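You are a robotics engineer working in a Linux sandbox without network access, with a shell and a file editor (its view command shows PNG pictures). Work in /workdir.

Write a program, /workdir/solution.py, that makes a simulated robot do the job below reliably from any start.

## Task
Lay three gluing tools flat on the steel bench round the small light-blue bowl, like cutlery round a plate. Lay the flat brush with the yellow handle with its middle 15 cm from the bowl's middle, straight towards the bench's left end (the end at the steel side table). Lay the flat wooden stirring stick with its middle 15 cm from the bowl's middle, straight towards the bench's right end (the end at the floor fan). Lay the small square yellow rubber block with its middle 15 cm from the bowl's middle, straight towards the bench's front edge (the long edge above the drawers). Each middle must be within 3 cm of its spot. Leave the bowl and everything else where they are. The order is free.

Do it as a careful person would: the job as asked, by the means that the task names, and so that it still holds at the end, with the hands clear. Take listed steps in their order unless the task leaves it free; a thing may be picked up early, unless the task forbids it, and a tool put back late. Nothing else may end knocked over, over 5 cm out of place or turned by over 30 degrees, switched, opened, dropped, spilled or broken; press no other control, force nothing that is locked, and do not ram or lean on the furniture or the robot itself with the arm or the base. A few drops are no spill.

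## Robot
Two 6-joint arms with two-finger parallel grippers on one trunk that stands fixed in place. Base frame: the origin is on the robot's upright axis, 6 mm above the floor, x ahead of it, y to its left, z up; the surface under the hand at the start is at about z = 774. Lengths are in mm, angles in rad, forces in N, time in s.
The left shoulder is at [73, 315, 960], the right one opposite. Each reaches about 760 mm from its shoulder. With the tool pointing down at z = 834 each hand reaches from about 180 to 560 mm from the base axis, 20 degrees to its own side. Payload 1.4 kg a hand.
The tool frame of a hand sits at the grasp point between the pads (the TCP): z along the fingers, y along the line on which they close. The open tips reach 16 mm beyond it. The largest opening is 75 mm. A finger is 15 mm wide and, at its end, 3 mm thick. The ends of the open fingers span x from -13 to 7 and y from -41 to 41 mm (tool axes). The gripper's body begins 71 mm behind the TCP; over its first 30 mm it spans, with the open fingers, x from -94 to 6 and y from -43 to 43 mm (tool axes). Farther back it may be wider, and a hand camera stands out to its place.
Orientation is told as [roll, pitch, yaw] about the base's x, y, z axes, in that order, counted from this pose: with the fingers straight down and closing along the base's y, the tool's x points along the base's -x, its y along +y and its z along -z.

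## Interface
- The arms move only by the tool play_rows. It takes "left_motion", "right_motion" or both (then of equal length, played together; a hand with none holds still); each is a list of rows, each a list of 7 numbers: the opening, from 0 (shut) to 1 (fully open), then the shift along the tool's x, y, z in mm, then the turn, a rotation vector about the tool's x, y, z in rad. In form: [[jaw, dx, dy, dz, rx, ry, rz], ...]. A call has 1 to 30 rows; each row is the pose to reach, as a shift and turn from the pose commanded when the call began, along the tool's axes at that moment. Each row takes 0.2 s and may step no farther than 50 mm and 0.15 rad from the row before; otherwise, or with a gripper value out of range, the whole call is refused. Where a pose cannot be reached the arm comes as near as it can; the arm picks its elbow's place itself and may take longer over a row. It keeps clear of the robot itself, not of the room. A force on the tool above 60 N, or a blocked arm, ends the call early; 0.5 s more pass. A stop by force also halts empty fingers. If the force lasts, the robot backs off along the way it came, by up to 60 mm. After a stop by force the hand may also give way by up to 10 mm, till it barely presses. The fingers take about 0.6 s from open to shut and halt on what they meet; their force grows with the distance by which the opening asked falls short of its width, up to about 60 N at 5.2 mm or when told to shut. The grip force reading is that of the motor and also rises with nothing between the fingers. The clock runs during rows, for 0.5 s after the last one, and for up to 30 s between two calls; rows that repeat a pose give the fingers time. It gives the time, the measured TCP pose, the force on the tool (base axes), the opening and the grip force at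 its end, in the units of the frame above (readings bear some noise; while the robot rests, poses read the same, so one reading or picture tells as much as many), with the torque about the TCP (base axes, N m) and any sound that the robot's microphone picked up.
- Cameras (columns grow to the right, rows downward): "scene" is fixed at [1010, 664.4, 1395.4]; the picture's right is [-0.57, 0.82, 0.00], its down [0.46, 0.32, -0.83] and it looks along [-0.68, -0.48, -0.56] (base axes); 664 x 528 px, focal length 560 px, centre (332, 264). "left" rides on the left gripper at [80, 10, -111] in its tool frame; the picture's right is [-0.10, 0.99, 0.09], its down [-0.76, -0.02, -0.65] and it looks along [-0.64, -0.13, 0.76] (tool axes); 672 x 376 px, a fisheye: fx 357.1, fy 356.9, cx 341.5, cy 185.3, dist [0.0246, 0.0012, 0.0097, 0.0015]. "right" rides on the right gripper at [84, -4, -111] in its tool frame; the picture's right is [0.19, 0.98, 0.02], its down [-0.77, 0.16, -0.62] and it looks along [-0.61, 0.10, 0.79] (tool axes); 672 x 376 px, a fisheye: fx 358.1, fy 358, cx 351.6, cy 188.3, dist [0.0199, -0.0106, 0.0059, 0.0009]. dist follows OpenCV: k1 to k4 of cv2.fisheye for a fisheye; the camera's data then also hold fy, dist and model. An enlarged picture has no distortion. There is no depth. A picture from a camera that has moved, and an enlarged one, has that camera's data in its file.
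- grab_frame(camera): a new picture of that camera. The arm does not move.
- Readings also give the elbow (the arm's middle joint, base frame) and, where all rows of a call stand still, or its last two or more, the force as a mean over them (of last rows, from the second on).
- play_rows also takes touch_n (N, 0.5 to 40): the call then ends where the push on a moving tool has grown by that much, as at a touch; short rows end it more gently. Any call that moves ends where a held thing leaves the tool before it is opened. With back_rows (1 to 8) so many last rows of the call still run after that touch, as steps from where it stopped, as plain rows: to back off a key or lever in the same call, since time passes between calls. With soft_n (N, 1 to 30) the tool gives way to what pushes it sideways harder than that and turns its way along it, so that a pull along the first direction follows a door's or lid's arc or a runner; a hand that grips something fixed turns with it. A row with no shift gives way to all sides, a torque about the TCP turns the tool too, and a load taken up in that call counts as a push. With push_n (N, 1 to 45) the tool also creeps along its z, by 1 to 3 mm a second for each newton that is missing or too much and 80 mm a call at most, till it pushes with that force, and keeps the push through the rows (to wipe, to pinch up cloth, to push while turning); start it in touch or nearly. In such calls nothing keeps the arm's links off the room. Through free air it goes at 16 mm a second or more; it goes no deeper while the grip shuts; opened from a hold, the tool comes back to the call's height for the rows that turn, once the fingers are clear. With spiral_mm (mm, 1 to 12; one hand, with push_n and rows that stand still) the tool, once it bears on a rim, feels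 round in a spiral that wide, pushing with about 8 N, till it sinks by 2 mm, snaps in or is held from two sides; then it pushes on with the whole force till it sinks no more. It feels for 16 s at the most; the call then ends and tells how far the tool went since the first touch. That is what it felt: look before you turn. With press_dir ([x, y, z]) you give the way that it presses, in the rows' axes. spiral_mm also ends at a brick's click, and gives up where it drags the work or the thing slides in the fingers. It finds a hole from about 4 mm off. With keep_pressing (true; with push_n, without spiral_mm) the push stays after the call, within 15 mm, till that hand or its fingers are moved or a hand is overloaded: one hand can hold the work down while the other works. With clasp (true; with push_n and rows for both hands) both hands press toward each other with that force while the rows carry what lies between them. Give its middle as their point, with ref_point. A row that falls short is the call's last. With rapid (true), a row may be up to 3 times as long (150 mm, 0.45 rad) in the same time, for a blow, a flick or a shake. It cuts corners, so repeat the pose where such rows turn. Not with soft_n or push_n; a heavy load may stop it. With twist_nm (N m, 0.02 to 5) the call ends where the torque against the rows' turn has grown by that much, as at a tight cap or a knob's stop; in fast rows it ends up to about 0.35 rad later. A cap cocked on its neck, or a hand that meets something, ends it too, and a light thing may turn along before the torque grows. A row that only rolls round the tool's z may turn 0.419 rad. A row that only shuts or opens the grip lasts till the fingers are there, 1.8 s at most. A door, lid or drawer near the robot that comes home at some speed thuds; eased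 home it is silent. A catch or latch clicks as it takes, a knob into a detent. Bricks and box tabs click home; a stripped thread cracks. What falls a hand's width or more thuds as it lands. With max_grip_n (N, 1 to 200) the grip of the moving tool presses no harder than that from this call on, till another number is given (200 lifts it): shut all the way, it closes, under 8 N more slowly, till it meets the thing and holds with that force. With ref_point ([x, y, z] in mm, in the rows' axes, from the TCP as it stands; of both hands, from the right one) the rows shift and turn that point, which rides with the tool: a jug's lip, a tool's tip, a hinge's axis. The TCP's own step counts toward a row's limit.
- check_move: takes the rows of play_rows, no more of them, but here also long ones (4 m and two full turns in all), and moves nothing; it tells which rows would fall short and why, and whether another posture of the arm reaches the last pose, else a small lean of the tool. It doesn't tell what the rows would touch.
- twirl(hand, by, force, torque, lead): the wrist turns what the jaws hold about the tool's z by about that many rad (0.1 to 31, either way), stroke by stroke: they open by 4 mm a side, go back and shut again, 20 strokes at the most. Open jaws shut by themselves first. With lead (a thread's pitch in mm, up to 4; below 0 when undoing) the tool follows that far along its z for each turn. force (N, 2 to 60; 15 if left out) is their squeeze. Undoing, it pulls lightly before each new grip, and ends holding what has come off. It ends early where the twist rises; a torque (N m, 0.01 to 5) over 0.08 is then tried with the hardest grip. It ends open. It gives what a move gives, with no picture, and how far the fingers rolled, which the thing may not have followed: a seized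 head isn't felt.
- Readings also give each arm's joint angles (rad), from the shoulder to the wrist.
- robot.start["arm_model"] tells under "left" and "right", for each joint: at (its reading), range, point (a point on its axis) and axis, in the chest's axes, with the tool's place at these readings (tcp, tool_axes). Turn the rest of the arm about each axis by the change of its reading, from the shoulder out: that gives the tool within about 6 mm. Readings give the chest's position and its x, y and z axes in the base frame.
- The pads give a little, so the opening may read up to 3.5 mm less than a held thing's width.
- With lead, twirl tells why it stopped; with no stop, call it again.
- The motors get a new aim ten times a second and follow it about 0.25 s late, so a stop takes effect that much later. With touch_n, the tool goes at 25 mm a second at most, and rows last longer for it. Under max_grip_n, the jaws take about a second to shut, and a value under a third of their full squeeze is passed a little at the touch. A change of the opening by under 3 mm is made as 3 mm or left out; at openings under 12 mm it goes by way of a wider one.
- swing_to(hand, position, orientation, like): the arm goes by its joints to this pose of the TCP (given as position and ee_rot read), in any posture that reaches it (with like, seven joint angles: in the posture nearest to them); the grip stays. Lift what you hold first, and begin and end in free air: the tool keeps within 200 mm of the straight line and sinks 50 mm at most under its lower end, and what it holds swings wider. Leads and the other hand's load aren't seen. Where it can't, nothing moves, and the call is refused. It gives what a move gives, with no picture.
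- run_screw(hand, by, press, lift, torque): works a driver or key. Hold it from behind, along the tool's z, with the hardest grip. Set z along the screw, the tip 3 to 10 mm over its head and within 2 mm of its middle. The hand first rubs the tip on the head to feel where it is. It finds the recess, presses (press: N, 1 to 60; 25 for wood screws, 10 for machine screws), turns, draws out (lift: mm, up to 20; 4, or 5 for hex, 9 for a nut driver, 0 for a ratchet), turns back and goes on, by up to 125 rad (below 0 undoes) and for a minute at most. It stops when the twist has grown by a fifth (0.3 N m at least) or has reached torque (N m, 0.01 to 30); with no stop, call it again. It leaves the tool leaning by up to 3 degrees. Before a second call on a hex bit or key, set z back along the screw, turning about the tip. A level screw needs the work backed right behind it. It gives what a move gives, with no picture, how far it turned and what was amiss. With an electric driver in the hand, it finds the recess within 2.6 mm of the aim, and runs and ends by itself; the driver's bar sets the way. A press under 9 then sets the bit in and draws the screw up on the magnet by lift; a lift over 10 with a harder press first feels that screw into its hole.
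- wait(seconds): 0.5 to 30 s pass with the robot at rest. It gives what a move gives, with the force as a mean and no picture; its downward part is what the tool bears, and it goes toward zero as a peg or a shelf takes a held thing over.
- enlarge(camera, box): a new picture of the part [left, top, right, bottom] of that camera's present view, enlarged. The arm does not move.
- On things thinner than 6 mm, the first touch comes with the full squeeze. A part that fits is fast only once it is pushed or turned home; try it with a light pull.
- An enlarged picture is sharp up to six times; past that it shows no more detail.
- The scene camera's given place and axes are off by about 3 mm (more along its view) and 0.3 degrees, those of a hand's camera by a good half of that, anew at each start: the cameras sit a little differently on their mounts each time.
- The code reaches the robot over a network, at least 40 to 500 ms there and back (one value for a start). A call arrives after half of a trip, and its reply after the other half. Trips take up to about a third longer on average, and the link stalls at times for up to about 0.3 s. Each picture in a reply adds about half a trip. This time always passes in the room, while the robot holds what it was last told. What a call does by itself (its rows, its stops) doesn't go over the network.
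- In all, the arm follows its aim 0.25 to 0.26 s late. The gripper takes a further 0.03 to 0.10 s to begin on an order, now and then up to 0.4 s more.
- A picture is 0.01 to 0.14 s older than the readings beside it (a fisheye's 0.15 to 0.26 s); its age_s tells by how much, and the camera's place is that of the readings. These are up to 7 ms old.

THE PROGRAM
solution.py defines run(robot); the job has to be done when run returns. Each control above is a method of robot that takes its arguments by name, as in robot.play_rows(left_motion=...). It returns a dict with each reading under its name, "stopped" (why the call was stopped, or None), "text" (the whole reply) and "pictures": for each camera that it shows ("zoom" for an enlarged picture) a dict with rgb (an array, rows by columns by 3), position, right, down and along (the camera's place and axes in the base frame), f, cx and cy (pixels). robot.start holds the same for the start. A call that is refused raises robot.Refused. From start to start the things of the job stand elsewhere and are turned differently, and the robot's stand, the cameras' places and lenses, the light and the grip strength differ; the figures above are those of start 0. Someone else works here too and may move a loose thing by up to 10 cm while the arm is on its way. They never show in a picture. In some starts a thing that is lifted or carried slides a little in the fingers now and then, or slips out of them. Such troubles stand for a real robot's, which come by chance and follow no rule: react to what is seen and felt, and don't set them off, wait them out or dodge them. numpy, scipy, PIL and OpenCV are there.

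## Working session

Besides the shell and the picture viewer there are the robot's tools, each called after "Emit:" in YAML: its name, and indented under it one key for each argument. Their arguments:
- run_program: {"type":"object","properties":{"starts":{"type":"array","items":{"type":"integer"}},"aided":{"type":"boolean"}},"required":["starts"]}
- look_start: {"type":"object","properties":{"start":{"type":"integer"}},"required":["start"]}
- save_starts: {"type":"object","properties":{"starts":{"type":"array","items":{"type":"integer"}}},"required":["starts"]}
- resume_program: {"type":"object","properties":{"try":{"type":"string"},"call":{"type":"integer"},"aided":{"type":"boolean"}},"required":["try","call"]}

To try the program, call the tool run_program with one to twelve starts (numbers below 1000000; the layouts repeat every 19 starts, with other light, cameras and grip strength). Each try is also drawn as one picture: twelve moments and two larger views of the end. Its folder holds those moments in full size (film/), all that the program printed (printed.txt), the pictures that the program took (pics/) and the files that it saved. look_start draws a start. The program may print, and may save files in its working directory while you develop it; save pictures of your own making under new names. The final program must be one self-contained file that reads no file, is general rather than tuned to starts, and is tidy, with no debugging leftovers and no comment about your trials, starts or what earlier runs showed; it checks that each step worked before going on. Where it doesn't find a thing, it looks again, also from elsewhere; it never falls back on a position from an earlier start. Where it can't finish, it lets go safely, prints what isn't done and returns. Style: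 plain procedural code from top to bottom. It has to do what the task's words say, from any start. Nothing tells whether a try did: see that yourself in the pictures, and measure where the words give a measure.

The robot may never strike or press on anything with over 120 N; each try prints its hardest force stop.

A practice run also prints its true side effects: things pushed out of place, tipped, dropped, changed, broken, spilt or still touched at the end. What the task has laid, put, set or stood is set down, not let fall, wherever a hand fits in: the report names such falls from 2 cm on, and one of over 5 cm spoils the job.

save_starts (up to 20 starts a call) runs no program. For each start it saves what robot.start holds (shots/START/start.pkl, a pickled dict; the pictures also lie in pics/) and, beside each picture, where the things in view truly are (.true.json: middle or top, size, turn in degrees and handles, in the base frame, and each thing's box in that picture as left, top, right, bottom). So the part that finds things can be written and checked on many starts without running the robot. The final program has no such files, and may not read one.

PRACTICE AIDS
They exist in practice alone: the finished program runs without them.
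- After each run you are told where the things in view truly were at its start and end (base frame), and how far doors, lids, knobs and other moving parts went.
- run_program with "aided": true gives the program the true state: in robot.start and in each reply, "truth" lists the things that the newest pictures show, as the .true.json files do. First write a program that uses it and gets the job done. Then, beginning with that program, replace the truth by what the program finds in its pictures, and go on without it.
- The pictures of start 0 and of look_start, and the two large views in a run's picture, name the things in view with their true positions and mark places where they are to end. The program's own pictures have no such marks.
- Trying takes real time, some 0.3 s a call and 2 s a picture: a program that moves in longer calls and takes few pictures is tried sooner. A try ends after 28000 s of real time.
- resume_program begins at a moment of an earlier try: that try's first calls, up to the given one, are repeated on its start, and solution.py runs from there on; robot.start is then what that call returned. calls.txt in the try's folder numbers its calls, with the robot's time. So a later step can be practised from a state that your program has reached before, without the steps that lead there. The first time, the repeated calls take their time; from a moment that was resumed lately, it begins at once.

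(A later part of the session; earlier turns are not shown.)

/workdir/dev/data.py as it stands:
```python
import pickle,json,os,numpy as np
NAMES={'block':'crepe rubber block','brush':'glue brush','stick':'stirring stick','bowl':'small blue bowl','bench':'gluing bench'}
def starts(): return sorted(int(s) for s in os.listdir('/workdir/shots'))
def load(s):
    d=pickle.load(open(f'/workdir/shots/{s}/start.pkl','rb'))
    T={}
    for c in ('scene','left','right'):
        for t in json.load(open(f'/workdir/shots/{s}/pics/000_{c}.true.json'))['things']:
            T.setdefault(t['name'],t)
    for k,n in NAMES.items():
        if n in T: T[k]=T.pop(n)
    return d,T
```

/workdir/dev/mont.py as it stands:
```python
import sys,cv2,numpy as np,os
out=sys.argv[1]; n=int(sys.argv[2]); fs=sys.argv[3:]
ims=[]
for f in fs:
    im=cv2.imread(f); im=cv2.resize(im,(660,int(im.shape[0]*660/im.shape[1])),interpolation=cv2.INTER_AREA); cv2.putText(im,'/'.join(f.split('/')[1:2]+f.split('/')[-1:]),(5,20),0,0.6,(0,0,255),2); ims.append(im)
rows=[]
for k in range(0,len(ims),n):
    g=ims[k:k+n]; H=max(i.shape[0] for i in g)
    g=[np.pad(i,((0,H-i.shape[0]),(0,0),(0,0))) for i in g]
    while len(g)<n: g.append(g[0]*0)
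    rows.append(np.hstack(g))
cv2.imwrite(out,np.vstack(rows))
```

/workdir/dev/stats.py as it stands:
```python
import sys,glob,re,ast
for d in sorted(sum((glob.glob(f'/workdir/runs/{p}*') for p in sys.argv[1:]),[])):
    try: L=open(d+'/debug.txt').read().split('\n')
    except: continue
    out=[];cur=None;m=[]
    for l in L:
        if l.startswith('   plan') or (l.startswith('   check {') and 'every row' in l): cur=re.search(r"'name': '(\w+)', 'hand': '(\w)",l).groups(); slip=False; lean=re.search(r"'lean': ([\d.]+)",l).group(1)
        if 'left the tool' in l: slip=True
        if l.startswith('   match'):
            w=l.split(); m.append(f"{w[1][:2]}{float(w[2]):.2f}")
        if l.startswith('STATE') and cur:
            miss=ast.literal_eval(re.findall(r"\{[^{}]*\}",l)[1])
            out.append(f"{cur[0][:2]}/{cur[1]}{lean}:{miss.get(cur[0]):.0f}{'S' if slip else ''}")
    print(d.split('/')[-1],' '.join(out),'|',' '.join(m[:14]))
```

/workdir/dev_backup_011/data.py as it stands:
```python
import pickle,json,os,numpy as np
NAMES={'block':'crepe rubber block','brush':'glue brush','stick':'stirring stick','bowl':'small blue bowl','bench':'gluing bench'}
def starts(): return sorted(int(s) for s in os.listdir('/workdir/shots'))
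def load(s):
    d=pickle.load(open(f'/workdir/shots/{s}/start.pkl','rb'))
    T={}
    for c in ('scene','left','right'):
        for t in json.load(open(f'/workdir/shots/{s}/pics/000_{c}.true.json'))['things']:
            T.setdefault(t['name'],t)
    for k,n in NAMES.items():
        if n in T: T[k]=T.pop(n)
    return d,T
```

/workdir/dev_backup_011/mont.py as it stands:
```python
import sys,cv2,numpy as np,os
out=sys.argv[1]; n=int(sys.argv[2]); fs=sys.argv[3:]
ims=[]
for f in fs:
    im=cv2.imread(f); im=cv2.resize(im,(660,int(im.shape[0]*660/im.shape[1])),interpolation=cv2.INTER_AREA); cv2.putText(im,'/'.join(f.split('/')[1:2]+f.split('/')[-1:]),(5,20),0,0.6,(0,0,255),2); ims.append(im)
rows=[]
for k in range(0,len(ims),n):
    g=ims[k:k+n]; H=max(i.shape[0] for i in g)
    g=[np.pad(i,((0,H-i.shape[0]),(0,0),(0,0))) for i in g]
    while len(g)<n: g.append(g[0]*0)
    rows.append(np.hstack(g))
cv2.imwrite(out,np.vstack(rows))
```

Emit:
run_program:
  starts: [107,1001,1002,1003,1004,1005,1006,1007,1013,1014,1015,1016]

```text
start 107: the program ran to its end; ended at 123 s after 103 calls; force stops 0; side effects: none; picture: runs/013_start107/film.png
truly, at the start (base frame, mm): glue brush middle [598.0, 325.0, 783.0], turned -4.0 degrees; gluing bench middle [795.0, -318.0, 387.0], turned -96.0 degrees; stirring stick middle [411.0, -275.0, 781.0], turned -20.0 degrees; crepe rubber block middle [344.0, 120.0, 789.0], turned 145.0 degrees; open upper on the side table middle [540.0, 602.0, 797.0]; small blue bowl middle [606.0, -24.0, 802.0], turned -96.0 degrees
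truly, at the end (base frame, mm): glue brush middle [634.0, 121.0, 783.0], turned -7.0 degrees; gluing bench middle [795.0, -318.0, 387.0], turned -96.0 degrees; stirring stick middle [597.0, -167.0, 781.0], turned -8.0 degrees; crepe rubber block middle [464.0, 0.0, 789.0], turned 176.0 degrees; small blue bowl middle [606.0, -24.0, 802.0], turned -96.0 degrees
truly, parts that move: top drawer slides from 0 (shut) to 360 (open) mm: 0 at the start, 0 to 0 on the way, 0 at the end
Done: the block lies 5 mm from its spot.
Done: the brush lies 8 mm from its spot.
Done: the stick lies 7 mm from its spot.

start 1001: the program ran to its end; ended at 135 s after 99 calls; force stops 0; side effects: none; picture: runs/013_start1001/film.png
truly, at the start (base frame, mm): glue brush middle [376.0, 127.0, 778.0], turned 17.0 degrees; gluing bench middle [768.0, -259.0, 382.0], turned -93.0 degrees; stirring stick middle [420.0, -370.0, 776.0], turned -18.0 degrees; crepe rubber block middle [331.0, 20.0, 784.0], turned -54.0 degrees; small blue bowl middle [527.0, -69.0, 797.0], turned -93.0 degrees; open upper on the side table middle [462.0, 645.0, 792.0]; screw cap middle [638.0, -454.0, 975.0], turned 21.0 degrees; bottle of glue middle [638.0, -454.0, 876.0], turned 21.0 degrees; blue foam offcut middle [533.0, -524.0, 774.0]; top drawer middle [354.0, -574.0, 641.0], slid to 0.0 (shut 0.0, open 360.0)
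truly, at the end (base frame, mm): glue brush middle [546.0, 78.0, 778.0], turned -4.0 degrees; gluing bench middle [768.0, -259.0, 382.0], turned -93.0 degrees; stirring stick middle [528.0, -218.0, 776.0], turned -3.0 degrees; crepe rubber block middle [379.0, -61.0, 784.0], turned -93.0 degrees; small blue bowl middle [527.0, -69.0, 797.0], turned -93.0 degrees; screw cap middle [638.0, -454.0, 975.0], turned 21.0 degrees; bottle of glue middle [638.0, -454.0, 876.0], turned 21.0 degrees; blue foam offcut middle [533.0, -524.0, 774.0]
truly, parts that move: top drawer slides from 0 (shut) to 360 (open) mm: 0 at the start, 0 to 0 on the way, 0 at the end; middle drawer slides from 0 (shut) to 360 (open) mm: 0 at the start, 0 to 0 on the way, 0 at the end
Done: the block lies 1 mm from its spot.
Done: the brush lies 5 mm from its spot.
Done: the stick lies 7 mm from its spot.

start 1002: the program ran to its end; ended at 130 s after 104 calls; force stops 0; side effects: none; picture: runs/013_start1002/film.png
truly, at the start (base frame, mm): glue brush middle [647.0, 232.0, 787.0], turned 8.0 degrees; gluing bench middle [973.0, -366.0, 392.0], turned -94.0 degrees; stirring stick middle [609.0, -373.0, 785.0], turned -24.0 degrees; crepe rubber block middle [596.0, 126.0, 794.0], turned 99.0 degrees; open upper on the side table middle [678.0, 542.0, 802.0]
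truly, at the end (base frame, mm): glue brush middle [750.0, 95.0, 787.0], turned -4.0 degrees; gluing bench middle [973.0, -366.0, 392.0], turned -94.0 degrees; stirring stick middle [725.0, -198.0, 785.0], turned -4.0 degrees; crepe rubber block middle [587.0, -45.0, 794.0], turned 76.0 degrees
truly, parts that move: top drawer slides from 0 (shut) to 360 (open) mm: 0 at the start, 0 to 0 on the way, 0 at the end; middle drawer slides from 0 (shut) to 360 (open) mm: 0 at the start, 0 to 0 on the way, 0 at the end
Done: the block lies 5 mm from its spot.
Done: the brush lies 8 mm from its spot.
Done: the stick lies 6 mm from its spot.

start 1003: the program ran to its end; ended at 117 s after 97 calls; force stops 0; side effects: none; picture: runs/013_start1003/film.png
truly, at the start (base frame, mm): glue brush middle [501.0, 290.0, 795.0], turned 19.0 degrees; gluing bench middle [727.0, -202.0, 399.0], turned -94.0 degrees; stirring stick middle [358.0, -405.0, 793.0], turned -23.0 degrees; crepe rubber block middle [255.0, 186.0, 802.0], turned 59.0 degrees; small blue bowl middle [493.0, -32.0, 815.0], turned -94.0 degrees; open upper on the side table middle [441.0, 708.0, 810.0]; screw cap middle [582.0, -389.0, 993.0], turned -50.0 degrees; bottle of glue middle [582.0, -389.0, 893.0], turned -50.0 degrees; blue foam offcut middle [486.0, -463.0, 791.0]
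truly, at the end (base frame, mm): glue brush middle [511.0, 115.0, 795.0], turned -1.0 degrees; gluing bench middle [727.0, -202.0, 399.0], turned -94.0 degrees; stirring stick middle [486.0, -173.0, 793.0], turned -1.0 degrees; crepe rubber block middle [347.0, -27.0, 802.0], turned 90.0 degrees; small blue bowl middle [493.0, -32.0, 815.0], turned -94.0 degrees; screw cap middle [582.0, -389.0, 993.0], turned -50.0 degrees; bottle of glue middle [582.0, -389.0, 893.0], turned -50.0 degrees; blue foam offcut middle [486.0, -463.0, 791.0]; top drawer middle [306.0, -508.0, 658.0], slid to 0.0 (shut 0.0, open 360.0)
truly, parts that move: top drawer slides from 0 (shut) to 360 (open) mm: 0 at the start, 0 to 0 on the way, 0 at the end; middle drawer slides from 0 (shut) to 360 (open) mm: 0 at the start, 0 to 0 on the way, 0 at the end
Done: the block lies 9 mm from its spot.
Done: the brush lies 8 mm from its spot.
Done: the stick lies 7 mm from its spot.

start 1004: the program ran to its end; ended at 121 s after 101 calls; force stops 0; side effects: none; picture: runs/013_start1004/film.png
truly, at the start (base frame, mm): glue brush middle [435.0, 228.0, 781.0], turned 7.0 degrees; gluing bench middle [745.0, -321.0, 385.0], turned -96.0 degrees; stirring stick middle [403.0, -343.0, 779.0], turned -34.0 degrees; crepe rubber block middle [343.0, 72.0, 788.0], turned 129.0 degrees; open upper on the side table middle [488.0, 599.0, 796.0]; small blue bowl middle [494.0, -45.0, 800.0], turned -96.0 degrees
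truly, at the end (base frame, mm): glue brush middle [517.0, 109.0, 781.0], turned -5.0 degrees; gluing bench middle [745.0, -321.0, 385.0], turned -96.0 degrees; stirring stick middle [480.0, -193.0, 779.0], turned -6.0 degrees; crepe rubber block middle [339.0, -22.0, 788.0], turned 173.0 degrees; small blue bowl middle [494.0, -45.0, 800.0], turned -96.0 degrees
truly, parts that move: top drawer slides from 0 (shut) to 360 (open) mm: 0 at the start, 0 to 0 on the way, 0 at the end
Done: the block lies 9 mm from its spot.
Done: the brush lies 5 mm from its spot.
Done: the stick lies 1 mm from its spot.

start 1005: the program ran to its end; ended at 148 s after 91 calls; force stops 0; side effects: none; picture: runs/013_start1005/film.png
truly, at the start (base frame, mm): glue brush middle [535.0, 266.0, 780.0], turned 4.0 degrees; gluing bench middle [787.0, -294.0, 384.0], turned -93.0 degrees; stirring stick middle [450.0, -206.0, 778.0], turned -23.0 degrees; crepe rubber block middle [342.0, 54.0, 787.0], turned 180.0 degrees; small blue bowl middle [571.0, -49.0, 799.0], turned -93.0 degrees; open upper on the side table middle [488.0, 613.0, 795.0]; screw cap middle [663.0, -461.0, 978.0], turned -55.0 degrees; bottle of glue middle [663.0, -461.0, 878.0], turned -55.0 degrees
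truly, at the end (base frame, mm): glue brush middle [588.0, 96.0, 780.0], turned -5.0 degrees; gluing bench middle [787.0, -294.0, 384.0], turned -93.0 degrees; stirring stick middle [569.0, -201.0, 778.0], turned -6.0 degrees; crepe rubber block middle [417.0, -39.0, 787.0], turned 85.0 degrees; small blue bowl middle [571.0, -49.0, 799.0], turned -93.0 degrees; screw cap middle [663.0, -461.0, 978.0], turned -55.0 degrees
Done: the block lies 7 mm from its spot.
Done: the brush lies 4 mm from its spot.
Done: the stick lies 1 mm from its spot.

start 1006: the program ran to its end; ended at 134 s after 99 calls; force stops 0; side effects: none; picture: runs/013_start1006/film.png
truly, at the start (base frame, mm): glue brush middle [419.0, 341.0, 780.0], turned 28.0 degrees; gluing bench middle [848.0, -184.0, 384.0], turned -86.0 degrees; stirring stick middle [428.0, -162.0, 778.0], turned -5.0 degrees; crepe rubber block middle [367.0, 131.0, 787.0], turned 27.0 degrees; open upper on the side table middle [440.0, 679.0, 795.0]; small blue bowl middle [570.0, 94.0, 799.0], turned -86.0 degrees
truly, at the end (base frame, mm): glue brush middle [566.0, 240.0, 780.0], turned 1.0 degrees; gluing bench middle [848.0, -184.0, 384.0], turned -86.0 degrees; stirring stick middle [588.0, -54.0, 778.0], turned 4.0 degrees; crepe rubber block middle [415.0, 79.0, 787.0], turned 94.0 degrees; small blue bowl middle [570.0, 94.0, 799.0], turned -86.0 degrees; open upper on the side table middle [440.0, 679.0, 795.0]
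truly, parts that move: top drawer slides from 0 (shut) to 360 (open) mm: 0 at the start, 0 to 0 on the way, 0 at the end
Done: the block lies 7 mm from its spot.
Done: the brush lies 5 mm from its spot.
Done: the stick lies 4 mm from its spot.

start 1007: the program ran to its end; ended at 133 s after 104 calls; force stops 0; side effects: none; picture: runs/013_start1007/film.png
truly, at the start (base frame, mm): glue brush middle [520.0, 412.0, 780.0], turned -7.0 degrees; gluing bench middle [813.0, -203.0, 384.0], turned -91.0 degrees; stirring stick middle [480.0, -243.0, 778.0], turned -6.0 degrees; crepe rubber block middle [422.0, 274.0, 786.0], turned -51.0 degrees; open upper on the side table middle [478.0, 691.0, 794.0]; small blue bowl middle [570.0, 104.0, 799.0], turned -91.0 degrees
truly, at the end (base frame, mm): glue brush middle [583.0, 254.0, 780.0], turned -3.0 degrees; gluing bench middle [813.0, -203.0, 384.0], turned -91.0 degrees; stirring stick middle [571.0, -52.0, 778.0], turned 0.0 degrees; crepe rubber block middle [418.0, 111.0, 786.0], turned -93.0 degrees; small blue bowl middle [570.0, 104.0, 799.0], turned -91.0 degrees; screw cap middle [656.0, -378.0, 977.0], turned 14.0 degrees; bottle of glue middle [656.0, -378.0, 878.0], turned 14.0 degrees; blue foam offcut middle [586.0, -476.0, 776.0]
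truly, parts that move: top drawer slides from 0 (shut) to 360 (open) mm: 0 at the start, 0 to 0 on the way, 0 at the end; middle drawer slides from 0 (shut) to 360 (open) mm: 0 at the start, 0 to 0 on the way, 0 at the end
Done: the block lies 6 mm from its spot.
Done: the brush lies 8 mm from its spot.
Done: the stick lies 5 mm from its spot.

start 1013: the program ran to its end; ended at 144 s after 96 calls; force stops 0; side effects: none; picture: runs/013_start1013/film.png
truly, at the start (base frame, mm): glue brush middle [617.0, -359.0, 793.0], turned -49.0 degrees; gluing bench middle [462.0, -969.0, 397.0], turned -134.0 degrees; stirring stick middle [198.0, -755.0, 791.0], turned -60.0 degrees; crepe rubber block middle [434.0, -302.0, 799.0], turned 119.0 degrees; small blue bowl middle [493.0, -609.0, 812.0], turned -134.0 degrees
truly, at the end (base frame, mm): glue brush middle [604.0, -500.0, 793.0], turned -46.0 degrees; gluing bench middle [462.0, -969.0, 397.0], turned -134.0 degrees; stirring stick middle [393.0, -729.0, 791.0], turned -48.0 degrees; crepe rubber block middle [393.0, -502.0, 799.0], turned 42.0 degrees; small blue bowl middle [493.0, -609.0, 812.0], turned -134.0 degrees
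truly, parts that move: top drawer slides from 0 (shut) to 360 (open) mm: 0 at the start, 0 to 0 on the way, 0 at the end
Done: the block lies 8 mm from its spot.
Done: the brush lies 6 mm from its spot.
Done: the stick lies 13 mm from its spot.

start 1014: the program ran to its end; ended at 186 s after 150 calls; force stops 0; side effects: none; picture: runs/013_start1014/film.png
truly, at the start (base frame, mm): glue brush middle [247.0, 719.0, 789.0], turned 68.0 degrees; gluing bench middle [883.0, 516.0, 393.0], turned -49.0 degrees; stirring stick middle [628.0, 112.0, 787.0], turned 34.0 degrees; crepe rubber block middle [267.0, 610.0, 796.0], turned 75.0 degrees; open upper on the side table middle [38.0, 959.0, 804.0]
truly, at the end (base frame, mm): glue brush middle [409.0, 696.0, 789.0], turned 43.0 degrees; gluing bench middle [883.0, 516.0, 393.0], turned -49.0 degrees; stirring stick middle [613.0, 465.0, 787.0], turned 41.0 degrees; crepe rubber block middle [388.0, 479.0, 796.0], turned 132.0 degrees; small blue bowl middle [510.0, 582.0, 808.0], turned -49.0 degrees
truly, parts that move: top drawer slides from 0 (shut) to 360 (open) mm: 0 at the start, 0 to 0 on the way, 0 at the end; middle drawer slides from 0 (shut) to 360 (open) mm: 0 at the start, 0 to 0 on the way, 0 at the end
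The brush didn't get to its spot in the fingers.
Done: the block lies 9 mm from its spot.
Done: the brush lies 6 mm from its spot.
Done: the stick lies 5 mm from its spot.

start 1015: the program ran to its end; ended at 132 s after 93 calls; force stops 0; side effects: none; picture: runs/013_start1015/film.png
truly, at the start (base frame, mm): glue brush middle [619.0, 398.0, 790.0], turned -7.0 degrees; gluing bench middle [975.0, -186.0, 394.0], turned -96.0 degrees; stirring stick middle [524.0, -281.0, 788.0], turned -15.0 degrees; crepe rubber block middle [592.0, 119.0, 796.0], turned -21.0 degrees
truly, at the end (base frame, mm): glue brush middle [785.0, 178.0, 790.0], turned -7.0 degrees; gluing bench middle [975.0, -186.0, 394.0], turned -96.0 degrees; stirring stick middle [751.0, -117.0, 788.0], turned 7.0 degrees; crepe rubber block middle [614.0, 37.0, 796.0], turned -7.0 degrees
truly, parts that move: top drawer slides from 0 (shut) to 360 (open) mm: 0 at the start, 0 to 0 on the way, 0 at the end; middle drawer slides from 0 (shut) to 360 (open) mm: 0 at the start, 0 to 0 on the way, 0 at the end
Done: the block lies 7 mm from its spot.
Done: the brush lies 4 mm from its spot.
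Done: the stick lies 6 mm from its spot.

start 1016: the program ran to its end; ended at 132 s after 103 calls; force stops 0; side effects: none; picture: runs/013_start1016/film.png
truly, at the start (base frame, mm): glue brush middle [205.0, 700.0, 788.0], turned 73.0 degrees; gluing bench middle [860.0, 606.0, 392.0], turned -41.0 degrees; stirring stick middle [584.0, 362.0, 786.0], turned 24.0 degrees; crepe rubber block middle [264.0, 623.0, 795.0], turned 85.0 degrees; open upper on the side table middle [-42.0, 916.0, 803.0]; small blue bowl middle [496.0, 626.0, 808.0], turned -41.0 degrees
truly, at the end (base frame, mm): glue brush middle [383.0, 732.0, 788.0], turned 49.0 degrees; gluing bench middle [860.0, 606.0, 392.0], turned -41.0 degrees; stirring stick middle [619.0, 530.0, 786.0], turned 49.0 degrees; crepe rubber block middle [397.0, 515.0, 795.0], turned 50.0 degrees; small blue bowl middle [496.0, 626.0, 808.0], turned -41.0 degrees
truly, parts that move: top drawer slides from 0 (shut) to 360 (open) mm: 0 at the start, 0 to 0 on the way, 0 at the end
Done: the block lies 2 mm from its spot.
Done: the brush lies 3 mm from its spot.
Done: the stick lies 6 mm from its spot.
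```

```bash
cd /workdir/dev; ls ../runs/013_start1016/film | head -30; cat > score.py <<'E'
"""stdin lines: start brushx brushy stickx sticky blockx blocky [bowlx bowly]"""
import sys
from data import *
B={7:(510,582),8:(757.2,26.5),9:(496,626)}
for l in sys.stdin:
    v=[float(x) for x in l.split()]
    if not v: continue
    s=int(v[0]); T=load(s%19)[1]; a=np.radians(T['bench']['yaw']+90)
    b=np.array(v[7:9] if len(v)>7 else B.get(s%19) or T['bowl']['centre'][:2])
    e=[np.linalg.norm(np.array(v[1+2*i:3+2*i])-b-150*np.array([np.cos(a+t),np.sin(a+t)])) for i,t in enumerate((np.pi/2,-np.pi/2,np.pi))]
    print(s,s%19,'brush %.0f stick %.0f block %.0f'%tuple(e),'OK' if max(e)<30 else 'FAIL')
E
python3 score.py <<'E'
107 634 121 597 -167 464 0
1001 546 78 528 -218 379 -61
1002 750 95 725 -198 587 -45
1003 511 115 486 -173 347 -27
1004 517 109 480 -193 339 -22
1005 588 96 569 -201 417 -39
1006 566 240 588 -54 415 79
1007 583 254 571 -52 418 111
1013 604 -500 393 -729 393 -502
1014 409 696 613 465 388 479
1015 785 178 751 -117 614 37
1016 383 732 619 530 397 515
E
python3 stats.py 013; grep -h shift ../runs/013*/debug.txt | tr -d '[]' | awk '{printf "%.0f ", sqrt($2*$2+$3*$3)}'; echo; grep -c "None$" ../runs/013*/debug.txt
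```

```text
00_0s.png
01_9s.png
02_20s.png
03_37s.png
04_48s.png
05_58s.png
06_74s.png
07_84s.png
08_96s.png
09_108s.png
10_120s.png
11_132s.png
107 12 brush 13 stick 9 block 11 OK
1001 13 brush 11 stick 9 block 2 OK
1002 14 brush 12 stick 11 block 9 OK
1003 15 brush 8 stick 9 block 7 OK
1004 16 brush 9 stick 2 block 9 OK
1005 17 brush 10 stick 6 block 5 OK
1006 18 brush 7 stick 8 block 7 OK
1007 0 brush 10 stick 7 block 5 OK
1013 6 brush 7 stick 13 block 8 OK
1014 7 brush 3 stick 6 block 10 OK
1015 8 brush 12 stick 11 block 8 OK
1016 9 brush 8 stick 10 block 2 OK
013_start1001 bl/r0.31:1 br/l0.16:5 st/r0.31:7 | bl0.94 br0.94 br0.69 st0.98
013_start1002 bl/l0.66:4 br/l0.77:7 st/r0.66:6 | bl0.93 br0.92 br0.70 st0.99
013_start1003 bl/l0.0:8 br/l0.31:7 st/r0.31:7 | bl0.95 br0.95 br0.72 st0.98 st0.97 st0.96
013_start1004 bl/l0.31:8 br/l0.31:5 st/r0.31:1 | bl0.95 br0.94 br0.69 st0.98 bl0.94
013_start1005 bl/r0.31:6 br/l0.31:4 st/r0.31:1 | bl0.91 br0.95 br0.73 br0.55 st0.98 bl0.94
013_start1006 bl/l0.31:7 br/l0.31:5 st/r0.42:4 | bl0.93 br0.92 br0.70 st0.99 bl0.94 br0.89 br0.68 st0.99
013_start1007 bl/l0.31:6 br/l0.31:8 st/r0.31:5 | bl0.93 br0.94 br0.73 br0.58 st0.96 bl0.94 br0.95 br0.73
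013_start1013 bl/r0.31:7 br/r0.42:6 st/r0.31:13 | bl0.94 br0.96 br0.70 st0.99 bl0.94 st0.94
013_start1014 bl/l0.31:9 br/l0.31:130S br/l0.31:6 st/l0.72:18 st/l0.42:5 | bl0.93 br0.95 br0.72 st0.96 bl0.94 br0.95 br0.72 br0.95 br0.72 st0.98
013_start1015 bl/l0.59:8 br/l0.82:4 st/r0.77:6 | bl0.94 br0.91 br0.70 st0.99 bl0.94 br0.91 br0.69 st0.99
013_start1016 bl/l0.31:2 br/l0.31:3 st/l0.52:6 | bl0.94 br0.93 br0.72 st0.98 br0.81 br0.65 br0.80 br0.66 br0.81 br0.66 br0.81 br0.65
013_start107 bl/l0.31:5 br/l0.42:6 st/r0.31:7 | bl0.88 br0.93 br0.71 st0.96 br0.72 br0.65 br0.73 br0.65 br0.72 br0.65 br0.72 br0.65
2 11 9 11 12 7 12 3 5 15 3 8 5 10 5 12 4 11 17 9 6 5 5 11 6 22 22 4 10 7 4 3 4 8 6 5 2 11 
../runs/013_start1001/debug.txt:0
../runs/013_start1002/debug.txt:0
../runs/013_start1003/debug.txt:0
../runs/013_start1004/debug.txt:0
../runs/013_start1005/debug.txt:0
../runs/013_start1006/debug.txt:0
../runs/013_start1007/debug.txt:0
../runs/013_start1013/debug.txt:0
../runs/013_start1014/debug.txt:0
../runs/013_start1015/debug.txt:0
../runs/013_start1016/debug.txt:0
../runs/013_start107/debug.txt:0
```

View /workdir/runs/013_start1015/film.png

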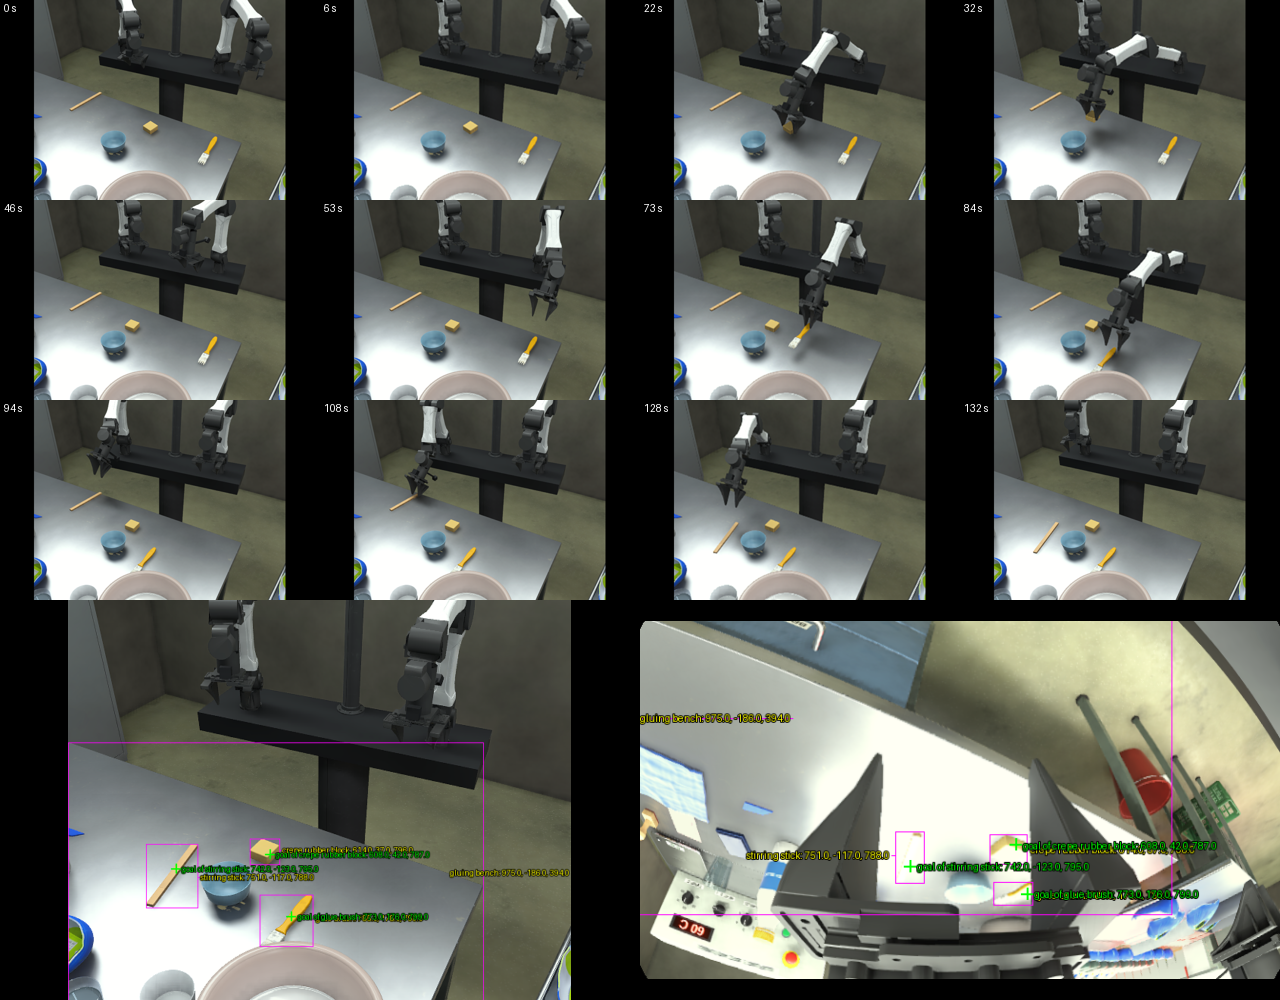

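```bash
cd /workdir/dev; cat > ends.txt <<'E'
013 107 634 121 597 -167 464 0
013 1001 546 78 528 -218 379 -61
013 1002 750 95 725 -198 587 -45
013 1003 511 115 486 -173 347 -27
013 1004 517 109 480 -193 339 -22
013 1005 588 96 569 -201 417 -39
013 1006 566 240 588 -54 415 79
013 1007 583 254 571 -52 418 111
013 1013 604 -500 393 -729 393 -502
013 1014 409 696 613 465 388 479
013 1015 785 178 751 -117 614 37
013 1016 383 732 619 530 397 515
012 98 587 267 588 -50 439 104
012 99 533 220 551 -87 382 68
012 100 535 215 565 -67 394 69
012 104 381 728 619 526 395 511
012 105 560 248 555 -48 402 94
012 106 563 246 590 -47 426 86
012 108 545 83 523 -216 372 -55
012 111 517 109 478 -199 342 -22
012 112 585 94 567 -201 418 -37
012 113 565 243 579 -51 415 82
012 97 528 317 557 27 393 154
E
cat > bias.py <<'E'
import re,ast
from data import *
np.set_printoptions(suppress=True,precision=1,linewidth=170)
B={7:(510,582),8:(757.2,26.5),9:(496,626)}
R=[]
for l in open('ends.txt'):
    w=l.split(); s=int(w[1]); v=np.array(w[2:8],float).reshape(3,2); T=load(s%19)[1]; a=np.radians(T['bench']['yaw']+90)
    b=np.array(B.get(s%19) or T['bowl']['centre'][:2]); M=np.array([[np.cos(a),np.sin(a)],[-np.sin(a),np.cos(a)]])
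    txt=open(f'../runs/{w[0]}_start{s}/debug.txt').read()
    st=[x for x in txt.split('\n') if x.startswith('STATE')][-1]
    P=ast.literal_eval(re.findall(r"\{[^{}]*\}",st)[0]); z=float(st.split()[1])
    true=[M@(v[i]-b)-g for i,g in enumerate(((0,150),(0,-150),(-150,0)))]
    est=[M@(np.array(P[n][:2])-v[i]) for i,n in enumerate(('brush','stick','block'))]
    eb=M@(np.array(P['bowl'][:2])-b)
    R.append(np.r_[np.ravel(true),np.ravel(est-eb),eb,z-T['bench']['foot_top_z'][1],float(re.search(r'edge (\S+)',txt)[1])-np.degrees(a)]); print(s,R[-1])
print('true miss (depth,lat) x3 | estimate error rel. to bowl x3 | bowl err, z err, yaw err'); print(np.mean(R,0)); print(np.std(R,0))
E
python3 bias.py; cd ..; python3 dev/mont.py /workdir/dev/m_stick.png 4 $(for d in runs/013* runs/012*{97,98,99,100}; do ls $d/pics/*{left,right}.png | sort | tail -2 | head -1; done)
```

```text
107 [12.7 -2.9  6.   6.8  6.3  9.  -5.4 -0.5 -0.1 -3.9 -3.4 -4.7  2.1 -2.6  1.4 -0.1]
1001 [11.3 -2.2  8.8  1.3  1.8  0.2 -5.8  1.8 -2.1  0.7 -2.3  1.7 -3.9  0.4  1.5 -0.2]
1002 [11.4  2.2  6.9  8.1  8.6  1.1 -5.4 -0.5 -1.8 -3.8 -4.  -2.1  3.1 -1.8 -0.3  0.5]
1003 [ 7.7 -2.1  2.9  8.9  4.  -5.2 -1.7 -2.8 -0.2 -2.  -0.3 -3.1  3.   3.9  0.6  0.1]
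1004 [ 6.8  5.6  1.5  1.3 -6.6  6.7 -3.4 -2.3 -1.  -0.3 -0.  -0.6  5.2  0.3  5.6  0.1]
1005 [ 9.4 -4.3  6.  -1.9 -4.3  1.9 -7.1  1.  -6.7  1.3 -2.6  1.  -4.4 -2.4 -0.7 -0.4]
1006 [ 6.2 -4.1  7.6  1.1 -5.7 -4.2 -6.6 -0.7 -3.3 -0.1 -0.4  0.5  4.2  4.5  0.9  0.1]
1007 [10.4  0.2  3.7 -6.  -2.1  4.3 -1.6  1.   0.4  4.1  0.3  2.5  2.2 -6.4 -0.1 -0.3]
1013 [ 4.1  5.5 11.4 -5.8  3.7  7.5  0.1 -1.4  0.2 -0.5  0.8 -1.1  6.  -0.2  3.5  0.1]
1014 [ -1.4   2.3   1.   -5.9  -9.6   2.3   1.1   3.2   4.2   4.3   1.9   2.7  -2.1 -11.4   6.    0.1]
1015 [11.8  3.6  8.8  6.6  6.5 -4.5 -7.7 -3.  -4.7 -2.4 -2.9 -1.3 10.5  2.   7.1 -0.2]
1016 [ 5.9  4.8  8.2 -5.8  1.3  1.9 -6.1 -2.5 -5.4  0.8  0.9 -0.3  6.4 -1.   4.9 -0.4]
98 [ 4.7 12.9 -5.4 -3.9  1.1  5.2 -0.2 -4.9  1.   0.6  2.4 -1.8  2.7  9.7  3.4  0.3]
99 [  7.7   3.8   4.3  -3.7  -3.5  12.7  -4.6  -0.9  -0.9   4.2   3.1   0.9  12.9 -16.2   4.1  -0.3]
100 [ 8.  -7.1  8.3  9.4  2.5 12.5 -8.1  1.7 -3.9 -0.4 -4.6  1.3 -3.4 -2.  -0.5 -0.2]
104 [ 1.5  3.7  5.2 -8.4 -3.1  0.8 -2.2 -1.5 -2.   2.8  0.5 -0.2  2.6 -8.5  4.9  0.3]
105 [ 8.7  6.9 -1.4 11.  -1.9  5.7 -3.3 -2.7 -1.1 -0.3 -1.1 -2.4  6.5  6.7  1.2 -0.5]
106 [ 7.7 -5.1  9.   0.6  7.2 -2.6 -2.8  1.2  0.1  0.8 -0.6  1.8  3.1  5.8  2.9  0.2]
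108 [10.   2.7  3.7  3.  -5.5  5.9 -3.9 -2.2  0.5  0.   0.8 -2.5  8.   8.6  2.1  0.3]
111 [ 6.8  5.6  0.2 -4.8 -3.6  7.  -4.6 -3.4 -1.6  1.1 -1.2 -1.7 12.8 13.3  5.9  0.5]
112 [ 6.5 -6.5  4.  -2.  -3.4  4.  -4.5  2.  -9.7 -0.4 -3.   0.6 -0.7 -3.6 -0.7 -0.3]
113 [ 5.4 -1.  -1.1  4.7 -5.5 -1.2 -5.1 -1.8 -0.6 -0.4 -0.6 -1.9 -0.8  5.9  1.  -0.2]
97 [ 6.2 -0.6 -0.3  8.   2.4  4.  -5.8  0.6 -0.8  0.4 -2.5  0.5 -3.   0.5 -0.8  0. ]
true miss (depth,lat) x3 | estimate error rel. to bowl x3 | bowl err, z err, yaw err
[ 7.4  1.   4.3  1.  -0.4  3.3 -4.1 -0.8 -1.7  0.3 -0.8 -0.5  3.2  0.2  2.4 -0. ]
[3.2 4.8 4.1 5.9 4.9 4.8 2.4 2.  2.8 2.1 2.  1.9 4.9 6.7 2.4 0.3]
```

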